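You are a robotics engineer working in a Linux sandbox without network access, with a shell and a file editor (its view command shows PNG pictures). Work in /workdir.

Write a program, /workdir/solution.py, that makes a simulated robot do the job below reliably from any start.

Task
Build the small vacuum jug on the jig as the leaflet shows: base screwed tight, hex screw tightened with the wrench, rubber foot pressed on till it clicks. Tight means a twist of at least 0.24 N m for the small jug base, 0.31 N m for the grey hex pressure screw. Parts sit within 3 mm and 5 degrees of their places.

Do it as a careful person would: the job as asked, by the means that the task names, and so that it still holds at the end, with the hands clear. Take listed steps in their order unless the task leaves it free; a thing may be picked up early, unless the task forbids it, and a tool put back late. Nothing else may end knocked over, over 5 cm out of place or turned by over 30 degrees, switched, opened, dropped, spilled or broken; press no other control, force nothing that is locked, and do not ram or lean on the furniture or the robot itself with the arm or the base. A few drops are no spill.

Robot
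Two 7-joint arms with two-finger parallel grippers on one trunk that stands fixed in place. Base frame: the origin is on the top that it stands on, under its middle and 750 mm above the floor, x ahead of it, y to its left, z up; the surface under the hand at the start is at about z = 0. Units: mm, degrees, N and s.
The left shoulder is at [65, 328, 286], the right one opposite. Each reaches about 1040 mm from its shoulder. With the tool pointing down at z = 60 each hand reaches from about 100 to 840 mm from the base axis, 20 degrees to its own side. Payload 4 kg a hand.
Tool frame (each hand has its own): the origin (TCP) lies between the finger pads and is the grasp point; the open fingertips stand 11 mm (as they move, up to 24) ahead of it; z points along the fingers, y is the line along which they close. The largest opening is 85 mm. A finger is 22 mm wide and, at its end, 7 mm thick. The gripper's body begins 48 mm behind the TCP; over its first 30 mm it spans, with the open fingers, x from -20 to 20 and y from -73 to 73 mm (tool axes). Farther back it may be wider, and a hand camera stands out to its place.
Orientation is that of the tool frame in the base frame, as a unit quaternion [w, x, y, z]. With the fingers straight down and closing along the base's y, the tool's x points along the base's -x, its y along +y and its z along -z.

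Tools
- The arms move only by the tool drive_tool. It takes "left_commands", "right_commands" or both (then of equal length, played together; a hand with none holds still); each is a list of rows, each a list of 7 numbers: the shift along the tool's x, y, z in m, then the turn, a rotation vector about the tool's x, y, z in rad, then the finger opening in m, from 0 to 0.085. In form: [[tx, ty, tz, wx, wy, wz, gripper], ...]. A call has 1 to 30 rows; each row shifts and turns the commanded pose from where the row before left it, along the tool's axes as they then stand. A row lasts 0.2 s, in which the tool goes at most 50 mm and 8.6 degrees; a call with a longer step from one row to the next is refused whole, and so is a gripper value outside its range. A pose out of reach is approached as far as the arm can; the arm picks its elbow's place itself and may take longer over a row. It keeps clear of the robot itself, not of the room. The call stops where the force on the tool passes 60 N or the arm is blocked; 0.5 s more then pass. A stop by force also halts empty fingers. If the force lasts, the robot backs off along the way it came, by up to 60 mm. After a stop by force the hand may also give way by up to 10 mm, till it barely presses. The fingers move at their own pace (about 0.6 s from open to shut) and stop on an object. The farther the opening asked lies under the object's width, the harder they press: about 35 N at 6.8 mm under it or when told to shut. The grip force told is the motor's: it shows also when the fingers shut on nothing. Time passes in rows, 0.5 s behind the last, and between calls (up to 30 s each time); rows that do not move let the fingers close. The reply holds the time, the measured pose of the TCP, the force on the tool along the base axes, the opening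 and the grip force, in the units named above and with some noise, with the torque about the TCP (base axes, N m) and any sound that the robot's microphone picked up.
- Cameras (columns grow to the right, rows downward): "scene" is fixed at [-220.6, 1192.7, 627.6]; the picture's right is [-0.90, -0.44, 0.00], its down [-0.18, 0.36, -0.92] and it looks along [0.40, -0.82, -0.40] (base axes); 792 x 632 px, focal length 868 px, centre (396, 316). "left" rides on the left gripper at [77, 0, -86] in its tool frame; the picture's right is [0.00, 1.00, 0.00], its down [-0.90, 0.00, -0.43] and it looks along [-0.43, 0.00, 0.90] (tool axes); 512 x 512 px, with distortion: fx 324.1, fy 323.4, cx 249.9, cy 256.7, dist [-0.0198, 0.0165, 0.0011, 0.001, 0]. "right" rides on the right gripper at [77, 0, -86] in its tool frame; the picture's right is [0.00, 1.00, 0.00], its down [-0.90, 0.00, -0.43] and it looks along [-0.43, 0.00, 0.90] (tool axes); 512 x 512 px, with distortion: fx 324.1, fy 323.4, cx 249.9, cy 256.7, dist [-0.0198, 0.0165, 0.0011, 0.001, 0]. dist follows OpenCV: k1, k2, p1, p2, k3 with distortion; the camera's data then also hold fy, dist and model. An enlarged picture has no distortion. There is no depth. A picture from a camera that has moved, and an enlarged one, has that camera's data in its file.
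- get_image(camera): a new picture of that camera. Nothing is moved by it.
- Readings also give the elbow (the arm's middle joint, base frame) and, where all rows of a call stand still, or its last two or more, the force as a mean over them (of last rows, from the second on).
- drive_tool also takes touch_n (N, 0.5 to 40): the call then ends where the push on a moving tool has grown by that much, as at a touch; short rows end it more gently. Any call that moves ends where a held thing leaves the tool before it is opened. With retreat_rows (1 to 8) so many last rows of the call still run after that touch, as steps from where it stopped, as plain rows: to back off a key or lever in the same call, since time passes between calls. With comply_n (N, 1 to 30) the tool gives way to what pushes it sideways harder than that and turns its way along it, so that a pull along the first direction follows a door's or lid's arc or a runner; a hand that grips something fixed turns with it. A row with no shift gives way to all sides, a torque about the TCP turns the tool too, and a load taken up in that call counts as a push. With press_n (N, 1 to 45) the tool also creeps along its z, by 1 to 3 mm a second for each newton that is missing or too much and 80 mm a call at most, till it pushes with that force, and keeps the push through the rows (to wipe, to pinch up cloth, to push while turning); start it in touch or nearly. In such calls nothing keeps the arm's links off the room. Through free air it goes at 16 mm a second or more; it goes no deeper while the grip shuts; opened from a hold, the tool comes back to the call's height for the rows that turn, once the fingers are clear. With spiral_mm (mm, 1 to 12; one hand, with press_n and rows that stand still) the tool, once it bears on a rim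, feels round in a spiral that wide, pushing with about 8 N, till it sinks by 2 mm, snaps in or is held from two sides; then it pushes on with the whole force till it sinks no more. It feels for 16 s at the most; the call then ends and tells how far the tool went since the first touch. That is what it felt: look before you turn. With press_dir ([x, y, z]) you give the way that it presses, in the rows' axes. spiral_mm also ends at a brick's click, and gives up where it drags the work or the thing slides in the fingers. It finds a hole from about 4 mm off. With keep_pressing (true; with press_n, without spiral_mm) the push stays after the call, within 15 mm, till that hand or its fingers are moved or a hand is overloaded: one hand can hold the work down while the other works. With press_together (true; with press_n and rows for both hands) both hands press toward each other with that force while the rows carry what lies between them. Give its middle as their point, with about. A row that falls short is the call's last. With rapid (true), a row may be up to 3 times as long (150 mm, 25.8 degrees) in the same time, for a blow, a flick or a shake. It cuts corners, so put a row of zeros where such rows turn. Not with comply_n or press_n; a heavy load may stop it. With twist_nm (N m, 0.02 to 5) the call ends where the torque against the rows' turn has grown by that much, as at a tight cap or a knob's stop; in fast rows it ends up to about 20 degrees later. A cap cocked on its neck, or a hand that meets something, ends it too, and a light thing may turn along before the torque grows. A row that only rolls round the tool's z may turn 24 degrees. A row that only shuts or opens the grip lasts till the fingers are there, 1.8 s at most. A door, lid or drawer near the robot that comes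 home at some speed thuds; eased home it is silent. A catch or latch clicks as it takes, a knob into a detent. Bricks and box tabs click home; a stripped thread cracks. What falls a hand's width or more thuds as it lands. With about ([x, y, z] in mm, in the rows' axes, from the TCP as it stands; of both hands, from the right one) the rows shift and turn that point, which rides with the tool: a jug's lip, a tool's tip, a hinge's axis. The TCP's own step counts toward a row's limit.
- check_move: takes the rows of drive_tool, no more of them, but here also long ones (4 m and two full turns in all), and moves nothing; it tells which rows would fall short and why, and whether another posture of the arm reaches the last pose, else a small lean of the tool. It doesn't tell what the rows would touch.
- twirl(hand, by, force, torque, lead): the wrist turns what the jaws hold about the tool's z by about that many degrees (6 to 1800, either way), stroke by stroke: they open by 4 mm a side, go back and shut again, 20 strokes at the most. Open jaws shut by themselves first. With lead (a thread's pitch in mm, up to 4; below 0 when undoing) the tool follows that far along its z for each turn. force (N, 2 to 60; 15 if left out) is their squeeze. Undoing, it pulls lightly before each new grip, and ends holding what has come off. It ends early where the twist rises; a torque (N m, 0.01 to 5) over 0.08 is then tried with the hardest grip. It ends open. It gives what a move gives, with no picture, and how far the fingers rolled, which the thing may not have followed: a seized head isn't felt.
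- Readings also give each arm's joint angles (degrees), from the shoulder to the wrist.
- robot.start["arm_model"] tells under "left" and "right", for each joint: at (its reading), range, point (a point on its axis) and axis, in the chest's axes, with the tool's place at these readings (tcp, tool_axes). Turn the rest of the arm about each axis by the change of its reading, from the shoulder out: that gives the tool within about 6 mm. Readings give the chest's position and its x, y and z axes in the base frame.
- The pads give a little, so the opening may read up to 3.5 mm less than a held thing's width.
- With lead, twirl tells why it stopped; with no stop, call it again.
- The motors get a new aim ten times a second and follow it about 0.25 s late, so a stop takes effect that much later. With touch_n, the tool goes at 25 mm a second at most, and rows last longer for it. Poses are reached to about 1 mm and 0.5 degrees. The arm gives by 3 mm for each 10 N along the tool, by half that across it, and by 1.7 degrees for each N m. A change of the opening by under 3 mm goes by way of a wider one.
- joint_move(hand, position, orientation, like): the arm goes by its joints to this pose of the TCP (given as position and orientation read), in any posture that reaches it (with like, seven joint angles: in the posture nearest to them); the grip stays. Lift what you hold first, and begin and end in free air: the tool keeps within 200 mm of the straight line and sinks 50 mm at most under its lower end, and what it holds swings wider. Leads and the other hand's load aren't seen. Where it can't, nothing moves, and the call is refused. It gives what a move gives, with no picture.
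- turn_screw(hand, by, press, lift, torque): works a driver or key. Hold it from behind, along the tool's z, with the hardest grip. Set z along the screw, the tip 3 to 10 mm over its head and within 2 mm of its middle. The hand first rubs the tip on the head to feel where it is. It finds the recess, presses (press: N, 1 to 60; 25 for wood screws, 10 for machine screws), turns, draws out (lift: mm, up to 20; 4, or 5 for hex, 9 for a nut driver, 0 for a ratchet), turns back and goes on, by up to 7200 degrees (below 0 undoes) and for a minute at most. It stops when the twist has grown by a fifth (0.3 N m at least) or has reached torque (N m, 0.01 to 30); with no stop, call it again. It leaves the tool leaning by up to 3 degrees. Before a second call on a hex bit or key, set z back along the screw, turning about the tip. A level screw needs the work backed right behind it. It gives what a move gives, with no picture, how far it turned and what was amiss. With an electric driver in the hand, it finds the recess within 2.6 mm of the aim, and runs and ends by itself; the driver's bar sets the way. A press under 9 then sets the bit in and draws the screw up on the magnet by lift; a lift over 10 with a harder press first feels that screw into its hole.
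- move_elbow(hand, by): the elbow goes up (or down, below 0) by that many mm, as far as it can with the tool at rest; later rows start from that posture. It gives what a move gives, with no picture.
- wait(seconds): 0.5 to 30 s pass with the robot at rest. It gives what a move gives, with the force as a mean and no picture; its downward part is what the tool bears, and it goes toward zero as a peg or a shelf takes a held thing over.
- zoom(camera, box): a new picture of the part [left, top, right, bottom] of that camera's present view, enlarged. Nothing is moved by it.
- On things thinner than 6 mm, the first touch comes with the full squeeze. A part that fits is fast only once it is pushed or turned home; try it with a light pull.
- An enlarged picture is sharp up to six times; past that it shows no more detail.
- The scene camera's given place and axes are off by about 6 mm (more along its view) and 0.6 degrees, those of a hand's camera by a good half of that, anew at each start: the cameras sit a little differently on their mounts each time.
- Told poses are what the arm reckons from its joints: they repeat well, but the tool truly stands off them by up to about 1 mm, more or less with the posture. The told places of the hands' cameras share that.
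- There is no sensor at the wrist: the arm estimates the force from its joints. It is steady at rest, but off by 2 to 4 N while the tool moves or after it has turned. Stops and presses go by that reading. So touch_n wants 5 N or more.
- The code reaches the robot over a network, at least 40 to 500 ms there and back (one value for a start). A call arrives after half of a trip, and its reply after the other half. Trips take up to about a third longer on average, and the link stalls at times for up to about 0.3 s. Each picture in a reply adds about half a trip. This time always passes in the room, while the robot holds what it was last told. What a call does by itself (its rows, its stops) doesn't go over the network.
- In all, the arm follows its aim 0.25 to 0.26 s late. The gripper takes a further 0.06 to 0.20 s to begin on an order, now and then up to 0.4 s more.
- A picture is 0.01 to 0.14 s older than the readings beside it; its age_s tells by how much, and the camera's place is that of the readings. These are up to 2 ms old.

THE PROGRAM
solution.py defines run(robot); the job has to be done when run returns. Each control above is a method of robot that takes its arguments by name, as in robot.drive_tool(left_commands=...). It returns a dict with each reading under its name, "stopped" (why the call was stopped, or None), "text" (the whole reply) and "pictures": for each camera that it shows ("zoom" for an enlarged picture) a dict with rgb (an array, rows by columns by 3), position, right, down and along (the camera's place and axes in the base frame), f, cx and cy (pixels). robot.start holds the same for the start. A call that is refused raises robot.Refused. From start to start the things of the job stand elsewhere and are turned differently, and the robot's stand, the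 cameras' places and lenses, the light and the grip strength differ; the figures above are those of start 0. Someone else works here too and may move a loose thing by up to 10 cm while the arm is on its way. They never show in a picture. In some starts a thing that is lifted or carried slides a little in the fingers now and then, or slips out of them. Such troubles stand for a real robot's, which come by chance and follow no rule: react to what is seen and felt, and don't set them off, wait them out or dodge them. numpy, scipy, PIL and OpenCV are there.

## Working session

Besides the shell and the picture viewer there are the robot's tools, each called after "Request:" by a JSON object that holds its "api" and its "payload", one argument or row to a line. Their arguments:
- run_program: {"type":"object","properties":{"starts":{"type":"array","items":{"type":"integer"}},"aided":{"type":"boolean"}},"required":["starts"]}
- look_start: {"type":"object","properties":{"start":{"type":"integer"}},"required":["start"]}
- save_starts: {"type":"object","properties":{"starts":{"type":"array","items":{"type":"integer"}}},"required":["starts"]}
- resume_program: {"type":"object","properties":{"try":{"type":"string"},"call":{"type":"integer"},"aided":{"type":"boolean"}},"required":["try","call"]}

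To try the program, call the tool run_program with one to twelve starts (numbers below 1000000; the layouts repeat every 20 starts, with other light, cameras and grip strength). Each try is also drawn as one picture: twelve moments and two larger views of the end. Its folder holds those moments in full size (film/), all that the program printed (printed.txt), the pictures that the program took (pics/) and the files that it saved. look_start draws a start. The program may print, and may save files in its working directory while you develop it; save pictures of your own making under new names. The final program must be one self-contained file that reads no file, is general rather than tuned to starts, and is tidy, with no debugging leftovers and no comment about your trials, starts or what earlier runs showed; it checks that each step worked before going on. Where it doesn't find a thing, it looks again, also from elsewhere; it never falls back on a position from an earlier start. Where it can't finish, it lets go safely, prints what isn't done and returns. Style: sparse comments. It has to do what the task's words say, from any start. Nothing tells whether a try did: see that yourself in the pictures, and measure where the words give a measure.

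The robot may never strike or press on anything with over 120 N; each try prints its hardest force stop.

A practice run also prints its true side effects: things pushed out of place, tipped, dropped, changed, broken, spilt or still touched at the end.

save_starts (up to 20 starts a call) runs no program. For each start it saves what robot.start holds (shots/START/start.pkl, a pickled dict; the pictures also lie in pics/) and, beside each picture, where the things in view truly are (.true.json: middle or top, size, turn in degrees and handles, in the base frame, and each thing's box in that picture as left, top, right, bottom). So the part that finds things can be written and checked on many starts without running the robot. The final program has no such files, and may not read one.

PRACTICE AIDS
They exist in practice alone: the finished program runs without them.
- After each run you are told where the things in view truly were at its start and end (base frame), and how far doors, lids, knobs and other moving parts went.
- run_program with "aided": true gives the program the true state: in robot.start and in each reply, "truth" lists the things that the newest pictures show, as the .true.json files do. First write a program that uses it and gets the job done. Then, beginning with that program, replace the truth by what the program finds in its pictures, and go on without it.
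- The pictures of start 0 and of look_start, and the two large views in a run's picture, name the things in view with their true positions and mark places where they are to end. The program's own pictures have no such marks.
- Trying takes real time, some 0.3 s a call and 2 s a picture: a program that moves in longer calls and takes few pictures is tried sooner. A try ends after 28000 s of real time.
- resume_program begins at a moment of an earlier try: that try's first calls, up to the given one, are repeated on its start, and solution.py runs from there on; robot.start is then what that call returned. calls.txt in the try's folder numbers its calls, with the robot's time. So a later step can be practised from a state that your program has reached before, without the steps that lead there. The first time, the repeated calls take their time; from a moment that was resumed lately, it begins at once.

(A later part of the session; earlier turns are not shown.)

View /workdir/v/a.png

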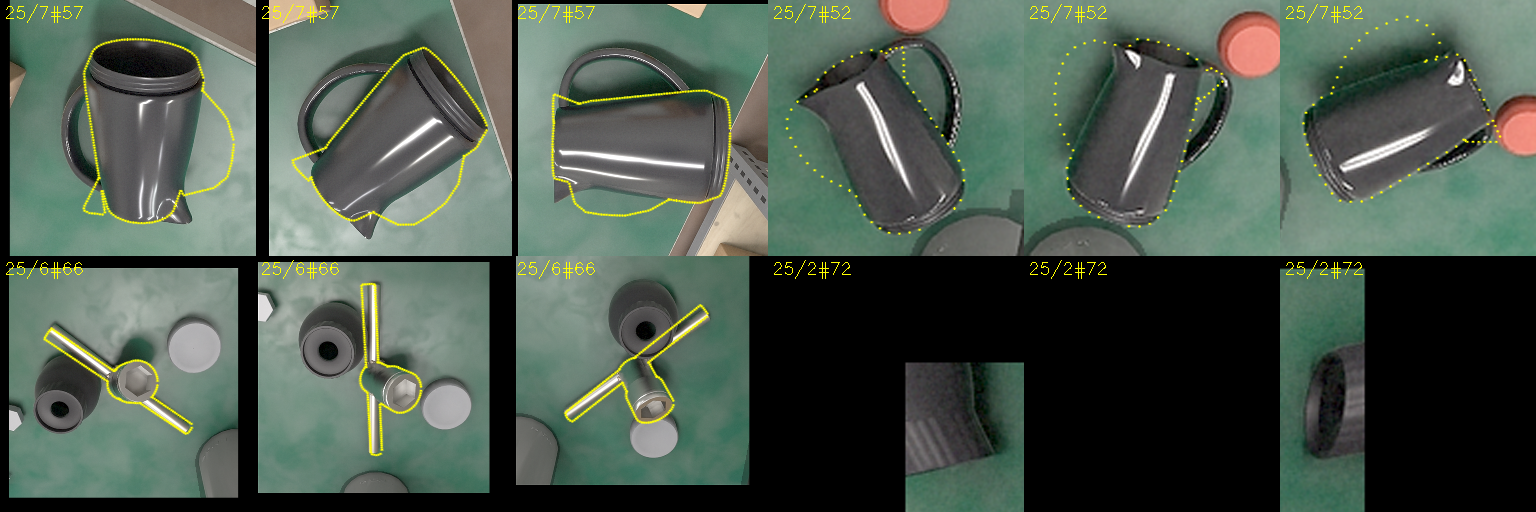

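```bash
cd /workdir && ls && wc -l src/*.py && cat mk.sh && cat src/a_geo.py src/b_shapes.py; ps aux --sort=-%cpu | head -5
```

```text
dev
last.sh
mk.sh
mont.py
pics
runs
shots
solution.py
src
src_v1
src_v2
start0
v
  102 src/a_geo.py
   96 src/b_shapes.py
  257 src/c_vision.py
  230 src/d_arm.py
  544 src/e_job.py
 1229 total
#!/bin/bash
cd /workdir; cat src/*.py > solution.py; [ "$1" = final ] || cat dev/shim.py >> solution.py; python3 -m pyflakes solution.py 2>/dev/null | grep -v redefinition; python3 -c "import solution"; wc -l solution.py
"""Builds the small vacuum jug on its jig. Lengths in mm, angles in degrees, poses as 4 x 4 matrices."""
from collections import defaultdict
from contextlib import suppress
from dataclasses import dataclass
from functools import cache, partial
from itertools import product

import cv2
import numpy as np
from numpy.linalg import inv, norm
from scipy.ndimage import maximum_filter1d, uniform_filter1d
from scipy.optimize import least_squares
from scipy.spatial.transform import Rotation


# Geometry

def shift(x=0.0, y=0.0, z=0.0):
    pose = np.eye(4)
    pose[:3, 3] = x, y, z
    return pose


def turn(x=0.0, y=0.0, z=0.0):
    pose = np.eye(4)
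    pose[:3, :3] = cv2.Rodrigues(np.radians([x, y, z]))[0]
    return pose


def origin(pose):
    return pose[:3, 3]


def heading(vector):
    return np.degrees(np.arctan2(vector[1], vector[0]))


def yaw_of(pose):
    return heading(pose[:, 1]) - 90


def tilt_of(pose):
    return np.degrees(np.arccos(np.clip(pose[2, 2], -1, 1)))


def upright(pose):
    return tilt_of(pose) < 20


def sideways(pose):
    return 20 < tilt_of(pose) < 170


def wrap(angle, period=360):
    return (angle + period / 2) % period - period / 2


def placed(pose, points):
    return np.asarray(points, float) @ pose[:3, :3].T + origin(pose)


def nudged(pose, step):
    """Shifts a pose and turns it about its own origin, both in base axes."""
    return shift(*(origin(pose) + step[:3])) @ turn(*step[3:6]) @ shift(*-origin(pose)) @ pose


def step_between(first, second):
    spin = Rotation.from_matrix(second[:3, :3] @ first[:3, :3].T).as_rotvec(degrees=True)
    return np.r_[origin(second) - origin(first), spin]


def alike(first, second):
    return norm(origin(first) - origin(second)) < 25 and abs(tilt_of(first) - tilt_of(second)) < 20


def ramp(value, zero, one):
    return np.clip((value - zero) / (one - zero), 0, 1)


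def hoop(radius, z, count=48):
    angle = np.linspace(0, 2 * np.pi, count, endpoint=False)
    return np.c_[radius * np.cos(angle), radius * np.sin(angle), np.full(count, z)]


def disc(radius, z):
    return np.vstack([hoop(radius, z, 12), hoop(radius / 2, z, 6)])


def lathe(*profile, count=48):
    return np.vstack([hoop(radius, z, count) for radius, z in profile])


def depth_within(solid, points):
    """How far each point lies within the solid's footprint; below 0 outside it."""
    hull = cv2.convexHull(solid[:, :2].astype(np.float32))
    return np.array([cv2.pointPolygonTest(hull, (x, y), True) for x, y, _ in points])


def lattice(*axes):
    return np.stack(np.meshgrid(*axes, indexing="ij"), -1).reshape(-1, len(axes)).astype(float)


# What things look like

@dataclass
class Shape:
    """A thing standing on its origin: convex solids, rims seen from above, and spots with their colours."""
    solids: list
    rims: list
    spots: list
    least: float = 0.0  # score that a sighting needs
    period: int = 0
    under: tuple = ()  # rims seen from below


HANDLE = np.array([[x, y, z] for x in (-6.5, 6.5) for y, z in
                   ((28, 8), (50, 12), (59, 20), (61, 32), (61, 48), (54.5, 65), (36, 85))])
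SPOUT = np.array([[side * x, y, z] for side in (-1, 1) for x, y, z in ((9, -26, 0), (5, -36, 0), (2, -38.5, 0), (3, -28, 22))])
BAR = placed(shift(z=65) @ turn(y=90), lathe(*[(7, z) for z in range(-100, 101, 10)], count=24))
PINS = np.array([[-11.8, 42.3, 0], [11.8, 42.3, 0]])
PLATE_X, PLATE_Y = (-54.5, 54.5), (-59.4, 74.4)

SHAPES = {
    "jig": Shape(
        [lattice(PLATE_X, PLATE_Y, [9.5])],
        [hoop(5, 124)],
        [("pale", lattice((-46, -20, 20, 46), (-51, -15, 20, 66), [10])),
         ("-pale", np.vstack([lattice((-64, 64), (-45, 7, 60), [10]), lattice((-40, 0, 40), (-69, 84), [10])])),
         ("blue", PINS + [0, 0, 24])], 0.05, 360),
    "shell": Shape(
        [lathe((23.2, 0), (28.2, 22), (35.7, 87), (36, 95), (31.5, 106.5)), HANDLE, SPOUT],
        [hoop(31, 106.5)],
        [("dark", np.vstack([hoop(27, 106, 12), disc(22, 30)])), ("black", disc(26, 106)),
         ("-dark", hoop(55, 70, 16)), ("dark", np.array([[0, 46, 70], [0, 56, 50], [0, 59, 30], [0, 52, 10]]))],
        0.05, 360),
    "ring": Shape(
        [lathe((20.4, 0), (21.5, 1), (21.5, 4.8), (20.4, 6))],
        [hoop(12.25, 4.8)],
        [("pale", hoop(17, 6, 12)), ("-pale", disc(6, 6))], 0.1),
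    "liner": Shape(
        [lathe((17.5, 14), (26, 32), (28.5, 45), (28.5, 105), (25.5, 116), (21, 121), (11, 125)),
         lathe((16.5, 0), (16.5, 14))],
        [hoop(2, 131.5)],
        [("pale", disc(18, 119)), ("-plain", disc(12, 121)), ("-pale", hoop(40, 105, 16))], 0.06),
    "cushion": Shape(
        [lathe((21.5, -0.5), (21.5, 9.5), (17, 14.5))],
        [hoop(17, 14.5)],
        [("red", disc(15, 14)), ("bench", hoop(32, 7, 16))], 0.08, under=(hoop(5, 0),)),
    "base": Shape(
        [lathe((34, 0), (35.7, 4), (35.7, 16), (34.7, 34), (30, 46), (26, 52)),
         lathe((25.5, 52), (25.5, 72), (24.7, 75.7))],
        [hoop(22.7, 75.7), hoop(9.5, 69)],
        [("charcoal", np.vstack([hoop(19, 75, 10), hoop(30, 15, 10)])), ("-dark", hoop(48, 30, 16))], 0.08),
    "screw": Shape(
        [lathe((15.4, 11), (15.4, 22), count=6), lathe((8, 0), (9, 2), (9, 11))],
        [hoop(15.4, 22, 6)],
        [("pale", disc(9, 22)), ("bench", hoop(25, 15, 16))], 0.15, 60, under=(hoop(8, 0),)),
    "wrench": Shape(
        [BAR, lathe((21.3, 0), (21.3, 28)), lathe((18.3, 28), (18.3, 61))],
        [],
        [("pale", lattice(np.linspace(-92, 92, 14), [0], [66])),
         ("-pale", np.vstack([lattice((-80, -45, 45, 80), (-18, 18), [65]), lattice((-112, 112), (-3, 3), [65])]))],
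        0.1, 180),
    "foot": Shape(
        [lathe((28.5, 0.3), (29, 6), (29, 19), (27.2, 21.8))],
        [hoop(27.2, 21.8)],
        [("pale", disc(23, 22)), ("plain", disc(14, 22)), ("bench", hoop(40, 11, 16))], 0.1,
        under=(hoop(26, 0), hoop(23, 15))),
}

# How a fallen part may lie, as its tilt and its spin about its own axis; on its side comes first.
FALLS = {"shell": [(83, -22), (83, 202)], "liner": [(90, 0)], "cushion": [(90, 0), (180, 0)], "base": [(102, 0)],
         "screw": [(90, 90), (61, 90), (180, 90)], "wrench": [(95, 90), (150, 90)], "foot": [(90, 0), (180, 0)]}


def toppled(shape, tilt, spin):
    """The stance of a thing that has fallen over, with spots within and around its footprint."""
    rest = turn(y=tilt) @ turn(z=spin) @ shift(z=-shape.solids[0][:, 2].mean())
    rest[2, 3] -= placed(rest, np.vstack(shape.solids))[:, 2].min()
    solids = [placed(rest, solid) for solid in shape.solids]
    cells = np.random.default_rng(0).permutation(lattice(range(-120, 121, 3), range(-120, 121, 3), [0]))
    depths = np.array([depth_within(solid, cells) for solid in solids])
    cells[:, 2] = np.array([solid[:, 2].mean() for solid in solids])[depths.argmax(0)]
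    inner = placed(inv(rest), cells[depths[0] > 0.35 * depths[0].max()][:32])
    outer = placed(inv(rest), cells[abs(depths.max(0) + 9) < 6][:48])
    return rest, [(shape.spots[0][0], inner), ("bench", outer)], 360 if sideways(rest) else shape.period


@cache
def stances(name):
    """The ways a thing may rest, each as its pose at the base origin, its spots and its period of turning."""
    shape = SHAPES[name]
    found = [(np.eye(4), shape.spots, shape.period)]
    if name == "ring":
        found.append((shift(z=34), shape.spots + [("blue", disc(6, 8))], 0))
    return found + [toppled(shape, tilt, spin) for tilt, spin in FALLS.get(name, [])]


USER       PID %CPU %MEM    VSZ   RSS TTY      STAT START   TIME COMMAND
root      2891  0.6  0.0      0     0 ?        I    03:11   1:58 [kdamond.0]
root         1  0.3  0.3  65792 13212 ?        S<Ll 01:39   1:36 /process_api --firecracker-init --addr 0.0.0.0:2024 --max-ws-buffer-size 32768 --block-local-connections --log-vsock-port 5002 --control-vsock-port 5001 --listen-vsock-port 2024 --tcp-readiness-only --auth-required
root        43  0.0  0.0      0     0 ?        SN   01:39   0:06 [khugepaged]
```

```bash
cd /workdir && cat src/c_vision.py
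```

```text
# Vision

SHOULDERS = {"left": np.array([60, 330, 285.8]), "right": np.array([60, -330, 285.8])}
BENCH_X, BENCH_Y = np.arange(-132, 720, 4), np.arange(-640, 720, 4)
BENCH = lattice(BENCH_X, BENCH_Y, [0])


def fingertip(opening):
    """How far the fingertips stand ahead of the TCP."""
    return float(np.interp(opening, [0, 27, 43, 58, 72, 85], [24, 23.3, 21.8, 19.3, 15.7, 11]))


def robot_solids(tool, opening):
    yield placed(tool, lattice((-40, 22), (-75, 75), [-58]))
    for side in (-1, 1):
        tip = lattice((-12, 12), side * (opening / 2 + np.array([-1, 9])), [fingertip(opening) + 1])
        root = lattice((-13, 13), side * (opening / 2 + np.array([-4, 16])), [-52])
        yield placed(tool, np.vstack([tip, root]))
    for shoulder in SHOULDERS.values():
        yield lathe((50, 0), (55, 330)) + shoulder * [1, 1, 0]
    yield np.vstack([lathe((52, 0), (52, 45)), lattice((-115, 68), (-30, 30), [105])])


class View:
    """A picture without distortion from a hand camera, corrected for its mount's error and its colour cast."""

    def __init__(self, picture, mount, cast, tool, opening):
        self.rgb = picture["rgb"].astype(np.float32)
        self.focal = picture["f"]
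        self.centre = np.array([picture["cx"], picture["cy"]]) - 0.5
        self.told = shift(*picture["position"])
        axes = np.c_[picture["right"], picture["down"], picture["along"]]
        self.told[:3, :3] = Rotation.from_matrix(axes).as_matrix()
        self.remount(mount)
        self.recolour(cast)
        self.soft = cv2.GaussianBlur(16 * np.sqrt(self.rgb + 4), (0, 0), 1)
        self.clear = np.ones(self.rgb.shape[:2], np.float32)
        for solid in robot_solids(tool, opening):
            if placed(self.inward, solid)[:, 2].min() > 5:
                cv2.fillConvexPoly(self.clear, cv2.convexHull(self.project(solid).astype(np.int32)), 0)

    def remount(self, mount):
        self.inward = inv(self.told @ shift(*mount[:3]) @ turn(*mount[3:]))

    def project(self, points):
        x, y, z = self.inward[:3, :3] @ points.reshape(-1, 3).T + self.inward[:3, 3:]
        scale = self.focal / np.maximum(z, 5)
        return np.c_[self.centre[0] + scale * x, self.centre[1] + scale * y].reshape(*points.shape[:-1], 2)

    @staticmethod
    def sample(image, pixels):
        """Reads an image at an array of rows of pixels; outside it reads 0."""
        chunks = np.array_split(np.clip(pixels, -9, 9999).astype(np.float32), len(pixels) // 30000 + 1)
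        return np.concatenate([cv2.remap(image, chunk, None, cv2.INTER_LINEAR) for chunk in chunks])

    def recolour(self, cast):
        smooth = cv2.GaussianBlur(self.rgb, (0, 0), 1)
        red, green, blue = cv2.split(np.log(smooth + 8) - np.float32(cast))
        warm, cool = red - green, blue - green
        bench = ramp(warm, -0.05, -0.1) * ramp(cool, 0.08, 0)
        level = smooth[..., 1] / (np.median(smooth[warm < -0.2, 1]) if (warm < -0.2).mean() > 0.1 else 75)
        grey = ramp(abs(warm), 0.2, 0.11) * ramp(cool, 0.28, 0.16)
        black = ramp(level, 0.42, 0.25)
        rough = cv2.blur(abs(green - cv2.blur(green, (7, 7))), (7, 7))
        self.colours = {
            "bench": bench * (1 - black), "pale": grey * (1 - bench) * ramp(level, 0.85, 1.25), "black": black,
            "charcoal": grey * ramp(level, 1.2, 0.9) * ramp(level, 0.12, 0.25),
            "dark": np.maximum(black, grey * ramp(level, 1.2, 0.9)), "red": ramp(warm, 0.5, 0.68),
            "blue": cv2.dilate(ramp(cool, 0.18, 0.3), np.ones((5, 5))), "plain": ramp(rough, 0.035, 0.015)}

    def shows(self, points):
        return self.sample(self.clear, self.project(points)[:, None])[:, 0] > 0.9

    def outline(self, shape, pose):
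        """The shape's visible edges: points in its own frame, their pixels and their normals in the picture."""
        covered = np.zeros_like(self.clear)
        loops = []
        for solid in shape.solids:
            pixels = self.project(placed(pose, solid)).astype(np.float32)
            order = cv2.convexHull(pixels, returnPoints=False)[:, 0]
            cv2.fillConvexPoly(covered, pixels[order].round().astype(np.int32), 1)
            loops.append(solid[order])
        outer = self.clear * (1 - cv2.erode(covered, np.ones((5, 5))))
        eye = origin(inv(self.inward @ pose))
        rims = shape.rims if upright(pose) else shape.under if eye[2] < -0.5 * norm(eye) else []
        found = []
        for loop, shown in [(loop, outer) for loop in loops] + [(rim, self.clear) for rim in rims]:
            loop = np.vstack([loop, loop[:1]])
            sides = np.diff(self.project(placed(pose, loop)), axis=0)
            run = np.r_[0, np.cumsum(norm(sides, axis=1) + 1e-6)]
            stops = np.linspace(0, run[-1], int(np.clip(run[-1] / 5, 16, 200)) + 2)[1:-1]
            points = np.stack([np.interp(stops, run, column) for column in loop.T], 1)
            along = sides[np.searchsorted(run, stops) - 1]
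            normals = along[:, ::-1] * [1, -1] / (norm(along, axis=1, keepdims=True) + 1e-9)
            pixels = self.project(placed(pose, points))
            keep = self.sample(shown, pixels[None])[0] > 0.99
            found.append(np.c_[points, pixels, normals][keep & (abs(pixels - 255.5) < 250).all(1)])
        return np.split(np.vstack(found), [3, 5], axis=1)

    def contrast(self, pixels, normals, reach):
        """Edge strength from 0 to 1 along each normal, at half-pixel steps from -reach to reach."""
        spots = pixels[:, None] + np.arange(-reach - 0.5, reach + 0.6, 0.5)[:, None] * normals[:, None]
        shades = self.sample(self.soft, np.clip(spots, 0, len(self.soft) - 1))
        slope = np.square(shades[:, 2:] - shades[:, :-2]).sum(2) ** 0.75
        return slope / (slope + 12)


def colour_match(views, spots, pose, offsets):
    """How well the views show the spots' colours, for the pose shifted by each of the offsets."""
    total, count = np.zeros(len(offsets)), np.full(len(offsets), 0.4)
    for view in views:
        seen = np.flatnonzero(view.shows(placed(pose, spots[0][1]).mean(0) + offsets))
        if not len(seen):
            continue
        score, weight = 1, 1
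        for colour, points in spots:
            pixels = view.project(offsets[seen, None] + placed(pose, points))
            clear = view.sample(view.clear, pixels)
            share = (view.sample(view.colours[colour.lstrip("-")], pixels) * clear).sum(1) / (clear.sum(1) + 1e-3)
            score *= 0.05 + 0.95 * (1 - share if colour.startswith("-") else share)
            weight = np.minimum(weight, clear.mean(1))
        total[seen] += score * weight ** 2
        count[seen] += weight ** 2
    return total / count


def edge_match(views, shape, pose, spread):
    """Lays the outline on the edges near a pose, which may be nudged by up to each row of spread either way."""
    slopes, outlines = [], []
    for view in views:
        points, pixels, normals = view.outline(shape, pose)
        if len(points) >= 12:
            moved = [view.project(placed(nudged(pose, step / 50), points)) - pixels for step in spread]
            slopes.append(50 * (np.array(moved) * normals).sum(2))
            outlines.append((view, pixels, normals))
    if not slopes:
        return pose, 0.0
    slopes = np.hstack(slopes)
    reach = int(min(abs(slopes).sum(0).max(), 120)) + 8
    contrast = np.vstack([view.contrast(pixels, normals, reach) for view, pixels, normals in outlines])
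    contrast -= uniform_filter1d(contrast, 33)
    rows = np.arange(len(contrast))
    count = (41, 25, 13, 7, 5)[len(spread) - 1]
    grid = lattice(*[np.linspace(-1, 1, count)] * len(spread))
    best = np.zeros(len(spread))
    for scale in (1, 0.35, 0.12, 0.04):
        blurred = maximum_filter1d(contrast, 2 * int(1.4 * scale * np.median(norm(slopes, axis=0)) / (count - 1)) + 1)
        trials = np.clip(best + scale * grid, -1, 1)
        index = np.clip(2 * (trials @ slopes + reach), 0, contrast.shape[1] - 1.001)
        low = index.astype(int)
        scores = (blurred[rows, low] * (low + 1 - index) + blurred[rows, low + 1] * (index - low)).mean(1)
        best = trials[scores.argmax()]
    return nudged(pose, best @ spread), float(scores.max())


def fit(views, shape, pose, spread):
    pose, _ = edge_match(views, shape, pose, spread)
    return edge_match(views, shape, pose, spread / 4)


def refit(views, name, pose, reach, doubt=0):
    """Fits a resting thing anew, within reach of the pose and turned from it by up to doubt."""
    shape = SHAPES[name]
    spread = np.diag([reach, reach, 0, 0, 0, 9])[[0, 1, 5] if shape.period or sideways(pose) else [0, 1]]
    if doubt and not sideways(pose):
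        pose, _ = edge_match(views, shape, pose, spread)
        turned = [edge_match(views, shape, pose @ turn(z=yaw), spread) for yaw in range(-doubt, doubt, 15)]
        pose, _ = max(turned, key=lambda match: match[1])
    return fit(views, shape, pose, spread)


def fit_held(view, name, pose, tool, slips):
    """Fits a part that may have slid down and swung between the pads; slips are pairs of depth and angle to start from."""
    shape, across, up, still = SHAPES[name], tool[:3, 1], np.array([0, 0, 1]), np.zeros(3)
    along, lever = np.cross(across, up), origin(pose) - placed(tool, [0, 0, 10])
    swing = np.r_[np.radians(np.cross(across, lever)), across]
    spread = np.array([np.r_[2 * along, still], np.r_[across, still], np.r_[2.5 * up, still], 3 * swing, np.r_[still, 3 * up]])
    matches = []
    for depth, angle in slips:
        start = shift(z=-depth) @ tool @ shift(z=10) @ turn(y=angle) @ shift(z=-10) @ inv(tool) @ pose
        start, _ = edge_match([view], shape, start, spread[:3 if depth else 2] * (2 if angle else 1))
        found, score = fit([view], shape, start, spread[:5 if shape.period else 4] * [1, 1, depth > 0, 1, 1, 1])
        matches.append((found, score * (0.9 - 0.01 * depth - 0.003 * abs(angle) if depth else 1)))
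    return max(matches, key=lambda match: match[1])


def candidates(views, name, places, stance):
    """Where among the places a thing may rest in a stance, as pairs of score and pose."""
    rest, spots, period = stance
    colour, points = spots[0]
    core = placed(rest, points)[::3] * ([0.15, 0.15, 1] if period else 1)
    likely = places[colour_match(views, [(colour, core)], np.eye(4), places) > 0.12]
    if not len(likely):
        return
    yaws = np.arange(0, period if period > 60 else 1, 8 if name in ("jig", "wrench") else 15)
    scores = np.array([colour_match(views, spots, turn(z=yaw) @ rest, likely) for yaw in yaws])
    tries, apart, turned = (10, 12, 40) if sideways(rest) else (4, 20, 360)
    enough = max(0.1, 0.4 * scores.max())
    for _ in range(tries):
        which, where = np.unravel_index(scores.argmax(), scores.shape)
        if scores[which, where] < enough:
            return
        scores[np.ix_(abs(wrap(yaws - yaws[which])) < turned, norm(likely - likely[where], axis=1) < apart)] = 0
        pose = shift(*likely[where]) @ turn(z=yaws[which]) @ rest
        showing = [view for view in views if view.shows(placed(pose, points)).any()]
        if sideways(rest):
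            pose, _ = refit(showing, name, pose, 7)
        pose, edges = refit(showing, name, pose, 7, {"screw": 30, "shell": 180}.get(name, 0))
        yield edges * colour_match(showing, spots, pose, np.zeros((1, 3)))[0], pose


def calibrate(views, jig):
    """Solves a camera's mounting error together with the jig's pose."""
    plate = Shape(SHAPES["jig"].solids, [], [])

    def state(values):
        for view in views:
            view.remount(values[:6])
        return nudged(jig, [*values[6:8], 0, 0, 0, values[8]])

    def misses(values):
        pose = state(values)
        off = [((view.project(placed(pose, points)) - edges) * normals).sum(1) for view, points, edges, normals in marks]
        return np.concatenate(off + [values[:6] * [0.3, 0.3, 0.2, 3, 3, 3]])

    values = np.zeros(9)
    for shape, reach in ((plate, 30), (plate, 10), (SHAPES["jig"], 5), (SHAPES["jig"], 2)):
        pose, marks = state(values), []
        for view in views:
            points, pixels, normals = view.outline(shape, pose)
            if len(points) >= 12:
                offsets = view.contrast(pixels, normals, reach).argmax(1) / 2 - reach
                marks.append((view, points, pixels + offsets[:, None] * normals, normals))
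        values = least_squares(misses, values, loss="cauchy", f_scale=max(0.7, reach / 4), max_nfev=30).x
    return values[:6], state(values)


def colour_cast(views, jig):
    """What a camera makes of the jig's white plate."""
    spots = placed(jig, SHAPES["jig"].spots[0][1])
    shades = np.log(np.vstack([view.sample(cv2.blur(view.rgb, (7, 7)), view.project(spots)[None])[0] for view in views]) + 8)
    return np.median(shades - shades[:, 1:2], axis=0)


def clutter(views):
    """Points as high as whatever covers the bench may be, judged by their distance from bare bench."""
    cells = lattice(BENCH_X[::3], BENCH_Y[::3], [0])
    seen, bare = np.zeros((2, len(cells)), bool)
    for view in views:
        shown = view.shows(cells)
        seen |= shown
        bare |= shown & (view.sample(view.colours["bench"], view.project(cells)[:, None])[:, 0] > 0.9)
    covered = (~bare).reshape(len(BENCH_X[::3]), -1).astype(np.uint8)
    cells[:, 2] = np.minimum(24 * cv2.distanceTransform(covered, cv2.DIST_L2, 5).ravel() - 12, 270)
    return cells[seen & ~bare]
```

```bash
cd /workdir && cat src/d_arm.py
```

```text
# Arms

UPPER_ARM, FOREARM, HAND = 420.8, 314.4, 309.7
WIDE_OPEN = 85
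CAMERA = shift(77, 0, -86) @ turn(y=-25.5) @ turn(z=90)
ROBOT = np.vstack([lathe((62, 900), (25, 900)) + shoulder * [1, 1, 0] for shoulder in SHOULDERS.values()]
                  + [hoop(52, 45), lattice(range(-115, 70, 10), (-30, 0, 30), [110])]
                  + [hoop(22, z, 12) + [10 - 0.23 * z, 0, 0] for z in range(150, 800, 50)])


class Trouble(Exception):
    """A step did not work out and may be tried again."""


class Blocked(Trouble):
    """The hand or its fingers did not get where they were sent."""


class Lost(Trouble):
    """The held thing has left the fingers."""


def pointing(yaw, lean=0.0):
    """The tool turned downward; a positive lean lowers its camera's side."""
    return turn(z=yaw) @ turn(y=180 - lean)


def clearance(tool, opening, obstacles):
    """The gap between the hand, taken as spheres, and obstacle points that each stand for a column."""
    tip, half = fingertip(opening), opening / 2
    finger = np.array([[-6, half + 3, tip - 5, 5], [6, half + 3, tip - 5, 5], [0, half + 4, tip - 24, 12],
                       [0, half + 12, tip - 48, 17], [0, 32 + half / 2, -63, 21]])
    body = np.array([[0, 0, -80, 27], [0, 0, -115, 46], [0, 0, -170, 48], [0, 0, -235, 50], [0, 0, -HAND, 65],
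                     [78, 0, -98, 26], [60, 0, -160, 40]])
    spheres = np.vstack([finger, finger * [1, -1, 1, 1], body])
    centres = placed(tool, spheres[:, :3])
    apart = centres[:, None] - obstacles
    apart[..., 2] = np.maximum(apart[..., 2], 0)
    over_bench = centres[-len(body):, 2] - body[:, 3]
    return min((norm(apart, axis=2).min(1, initial=1e3) - spheres[:, 3]).min(), over_bench.min())


class Arm:
    def __init__(self, robot, side):
        self.robot, self.side = robot, side
        self.shoulder = SHOULDERS[side]
        self.outward = 1 if side == "left" else -1
        self.neighbours = ROBOT[norm((ROBOT - self.shoulder)[:, :2], axis=1) > 100]
        self.lens = robot.start["pictures"][side]
        self.mount, self.cast = np.zeros(6), np.zeros(3)
        self.clutter = np.zeros((0, 3))
        self.jig = None
        self.jaws = WIDE_OPEN
        self.load_width = None
        self.heard = ""
        self.note(robot.start)

    def note(self, reply):
        self.tool = shift(*reply[f"{self.side}_position"])
        self.tool[:3, :3] = Rotation.from_quat(np.roll(reply[f"{self.side}_orientation"], -1)).as_matrix()
        self.opening = reply[f"{self.side}_opening"]
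        self.twist = reply[f"{self.side}_moment"][2]
        self.joints = reply[f"{self.side}_joint angles"]
        self.heard += "".join(line for line in reply["text"].splitlines() if line.startswith("heard"))

    def facing(self, point):
        """The tool's yaw over a point at which the wrist is in the middle of its roll."""
        return heading(point - self.shoulder) + 180

    def posture(self, tool):
        wrist = placed(tool, [0, 0, -HAND]) - self.shoulder
        bend = np.arccos(np.clip((wrist @ wrist - UPPER_ARM ** 2 - FOREARM ** 2) / (2 * UPPER_ARM * FOREARM), -1, 1))
        rise = np.arctan2(norm(wrist[:2]), wrist[2]) - np.arctan2(np.sin(bend), UPPER_ARM / FOREARM + np.cos(bend))
        rise, bend = np.degrees([rise, bend])
        rest = inv(turn(z=heading(wrist)) @ turn(y=rise + bend)) @ tool @ turn(z=180)
        swivel, pitch, roll = Rotation.from_matrix(rest[:3, :3]).as_euler("ZYZ", degrees=True)
        return [-self.outward * heading(wrist), rise, 0.0, bend, self.outward * swivel, pitch, self.outward * roll]

    def polar(self, tool):
        """The wrist's bearing and distance from the shoulder, and the tool's height, roll and lean."""
        wrist = placed(tool, [0, 0, -HAND]) - self.shoulder
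        roll = wrap(yaw_of(tool) - heading(wrist) - 180)
        return np.array([heading(wrist), norm(wrist[:2]), tool[2, 3], roll, heading(-tool[2, 2::-2])])

    def from_polar(self, bearing, distance, height, roll=0.0, lean=0.0):
        tool = pointing(bearing + 180 + roll, lean)
        x, y, _ = self.shoulder + placed(turn(z=bearing), [distance, 0, 0]) + HAND * tool[:3, 2]
        return shift(x, y, height) @ tool

    def waypoint(self, bearing, distance, height, roll=0.0, lean=0.0):
        """Like from_polar, but drawn in toward the shoulder where the rest of the robot is in the way."""
        tool = self.from_polar(bearing, distance, height, roll, lean)
        if distance > 160 and clearance(tool, WIDE_OPEN, self.neighbours) < 20:
            return self.waypoint(bearing, distance - 10, height, roll, lean)
        return tool

    def strain(self, tool):
        """How awkward a pose is for the arm; infinite if out of its reach."""
        if tool[2, 2] > -0.45 or abs(tool[2, 1]) > 0.15 or norm((origin(tool) - self.shoulder)[:2]) > 720:
            return np.inf
        bearing, distance, _, roll, lean = self.polar(tool)
        _, _, _, bend, swivel, pitch, _ = self.posture(tool)
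        if not (28 < bend < 141 and pitch < 112 and abs(swivel) < 110 and abs(roll) < 130
                and distance > 130 and abs(bearing) < 150):
            return np.inf
        return ((distance - 380) / 150) ** 2 + (roll / 80) ** 4 + (bearing / 90) ** 4 + abs(lean) / 8

    def drive(self, path, pace=40.0, spin=8.0, **options):
        """Goes through the poses, by at most pace and spin a row; tells whether something stopped it."""
        rows, at = [], self.tool
        for goal in path:
            step = step_between(at, goal)
            count = int(max(norm(step[:3]) / pace, norm(step[3:]) / spin)) + 1
            for _ in range(count):
                row = step_between(np.eye(4), inv(at) @ nudged(at, step / count))
                rows.append(np.r_[row[:3] / 1000, np.radians(row[3:]), self.jaws / 1000].tolist())
                at = nudged(at, step / count)
        for first in range(0, len(rows), 30):
            reply = self.robot.drive_tool(**{f"{self.side}_commands": rows[first:first + 30]}, **options)
            self.note(reply)
            if self.load_width and self.opening < self.load_width - 6:
                self.load_width = None
                raise Lost("a part slipped out of the fingers")
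            if reply["stopped"]:
                return True
        return False

    def reach(self, goal, path=(), **options):
        """Like drive, but corrects what is left over and insists on arriving."""
        stopped = self.drive([*path, goal], **options)
        if not stopped and norm(step_between(self.tool, goal)) > 1.5:
            self.drive([goal], **options)
        if norm(step_between(self.tool, goal)) > 4:
            raise Blocked(f"the {self.side} hand did not get where it was sent")

    def rise(self, height, **options):
        if self.tool[2, 3] < height - 2:
            self.drive([shift(z=height - self.tool[2, 3]) @ self.tool], **options)

    def arc(self, goal, height):
        start, end = self.polar(self.tool), self.polar(goal)
        start[2], end[2] = max(start[2], height), max(end[2], height)
        span = abs(end - start)
        count = int(max(np.hypot(span[0] * 9, norm(span[1:3])) / 36, (span[0] + span[3] + span[4]) / 7.5)) + 2
        return [self.waypoint(*point) for point in np.linspace(start, end, count)[1:]]

    def travel(self, goal, skyline, gap):
        """Goes up a gap over the skyline and any clutter on the way, swings about the shoulder and comes down."""
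        track = np.array([origin(tool)[:2] for tool in self.arc(goal, skyline + gap)])
        passed = norm(self.clutter[:, None, :2] - track, axis=2).min(1) < 100
        height = self.clutter[passed, 2].max(initial=skyline) + gap
        self.rise(height)
        self.reach(goal, self.arc(goal, height))

    def roll_to(self, goal):
        self.drive([self.tool @ turn(z=part * (self.polar(self.tool)[3] - self.polar(goal)[3])) for part in (0.5, 1)],
                   spin=23)

    def set_jaws(self, opening):
        self.jaws = float(np.clip(opening, 0, WIDE_OPEN))
        self.note(self.robot.drive_tool(**{f"{self.side}_commands": [[0.0] * 6 + [self.jaws / 1000]]}))

    def close_on(self, width):
        self.set_jaws(width - 10)
        if abs(self.opening - width) > 2.5:
            self.set_jaws(width + 16)
            raise Blocked("the fingers did not close on the part")
        self.load_width = width

    def let_go(self):
        self.load_width = None
        self.set_jaws(self.jaws + 22)

    def steady_twist(self):
        readings = []
        for _ in range(3):
            self.note(self.robot.wait(seconds=1.0))
            readings.append(self.twist)
        return np.mean(readings)

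    def look(self, point=None, radius=None):
        """The camera's whole view, or the part of it around a point."""
        half, middle = 256, np.array([256, 256])
        if point is not None:
            seen = placed(inv(self.tool @ CAMERA), point)
            half = int(np.clip(self.lens["f"] * radius / seen[2], 60, 256))
            middle = self.lens["f"] * seen[:2] / seen[2] + [self.lens["cx"], self.lens["cy"]]
        middle = np.clip(middle, half, 512 - half).astype(int)
        reply = self.robot.zoom(camera=self.side, box=np.r_[middle - half, middle + half].tolist())
        return View(reply["pictures"]["zoom"], self.mount, self.cast, self.tool, self.opening)

    def lookout(self, bearing, distance=256, height=390):
        return self.waypoint(self.outward * bearing, distance, height, lean=-10)

    def unfold(self):
        """Brings the arm from any high pose to its parking place, elbow up."""
        bearing, distance, _, roll, lean = self.polar(self.tool)
        self.drive([self.from_polar(bearing, min(distance, 340), 400, roll, lean)])
        goal = self.lookout(30)
        quaternion = np.roll(Rotation.from_matrix(goal[:3, :3]).as_quat(), 1)
        try:
            self.note(self.robot.joint_move(hand=self.side, position=origin(goal).tolist(),
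                                            orientation=quaternion.tolist(), like=np.array(self.posture(goal)).tolist()))
        except self.robot.Refused:
            self.travel(goal, 350, 40)

    def park(self):
        if norm(step_between(self.tool, self.lookout(30))) > 10:
            self.travel(self.lookout(30), 250, 40)
            if abs(self.joints[2]) > 25:
                self.unfold()

    def look_around(self, point, radius):
        """Views of the bench around a point from three sides."""
        away = (point - self.shoulder)[:2]
        bearing, distance = np.clip(heading(away), -130, 130), np.clip(norm(away) - 60, 240, 540)
        self.jaws, views = WIDE_OPEN, []
        for side in (-1, 0, 1):
            self.travel(self.waypoint(bearing + side * np.degrees(120 / distance), distance, 330, 30 * side), 250, 50)
            views.append(self.look(point, radius))
        return views

    def sweep(self, bearings=(-72, -38, -4, 30), **stand):
        self.jaws, views = WIDE_OPEN, []
        for bearing in bearings:
            self.travel(self.lookout(bearing, **stand), 250, 50)
            views.append(self.look())
        return views
```

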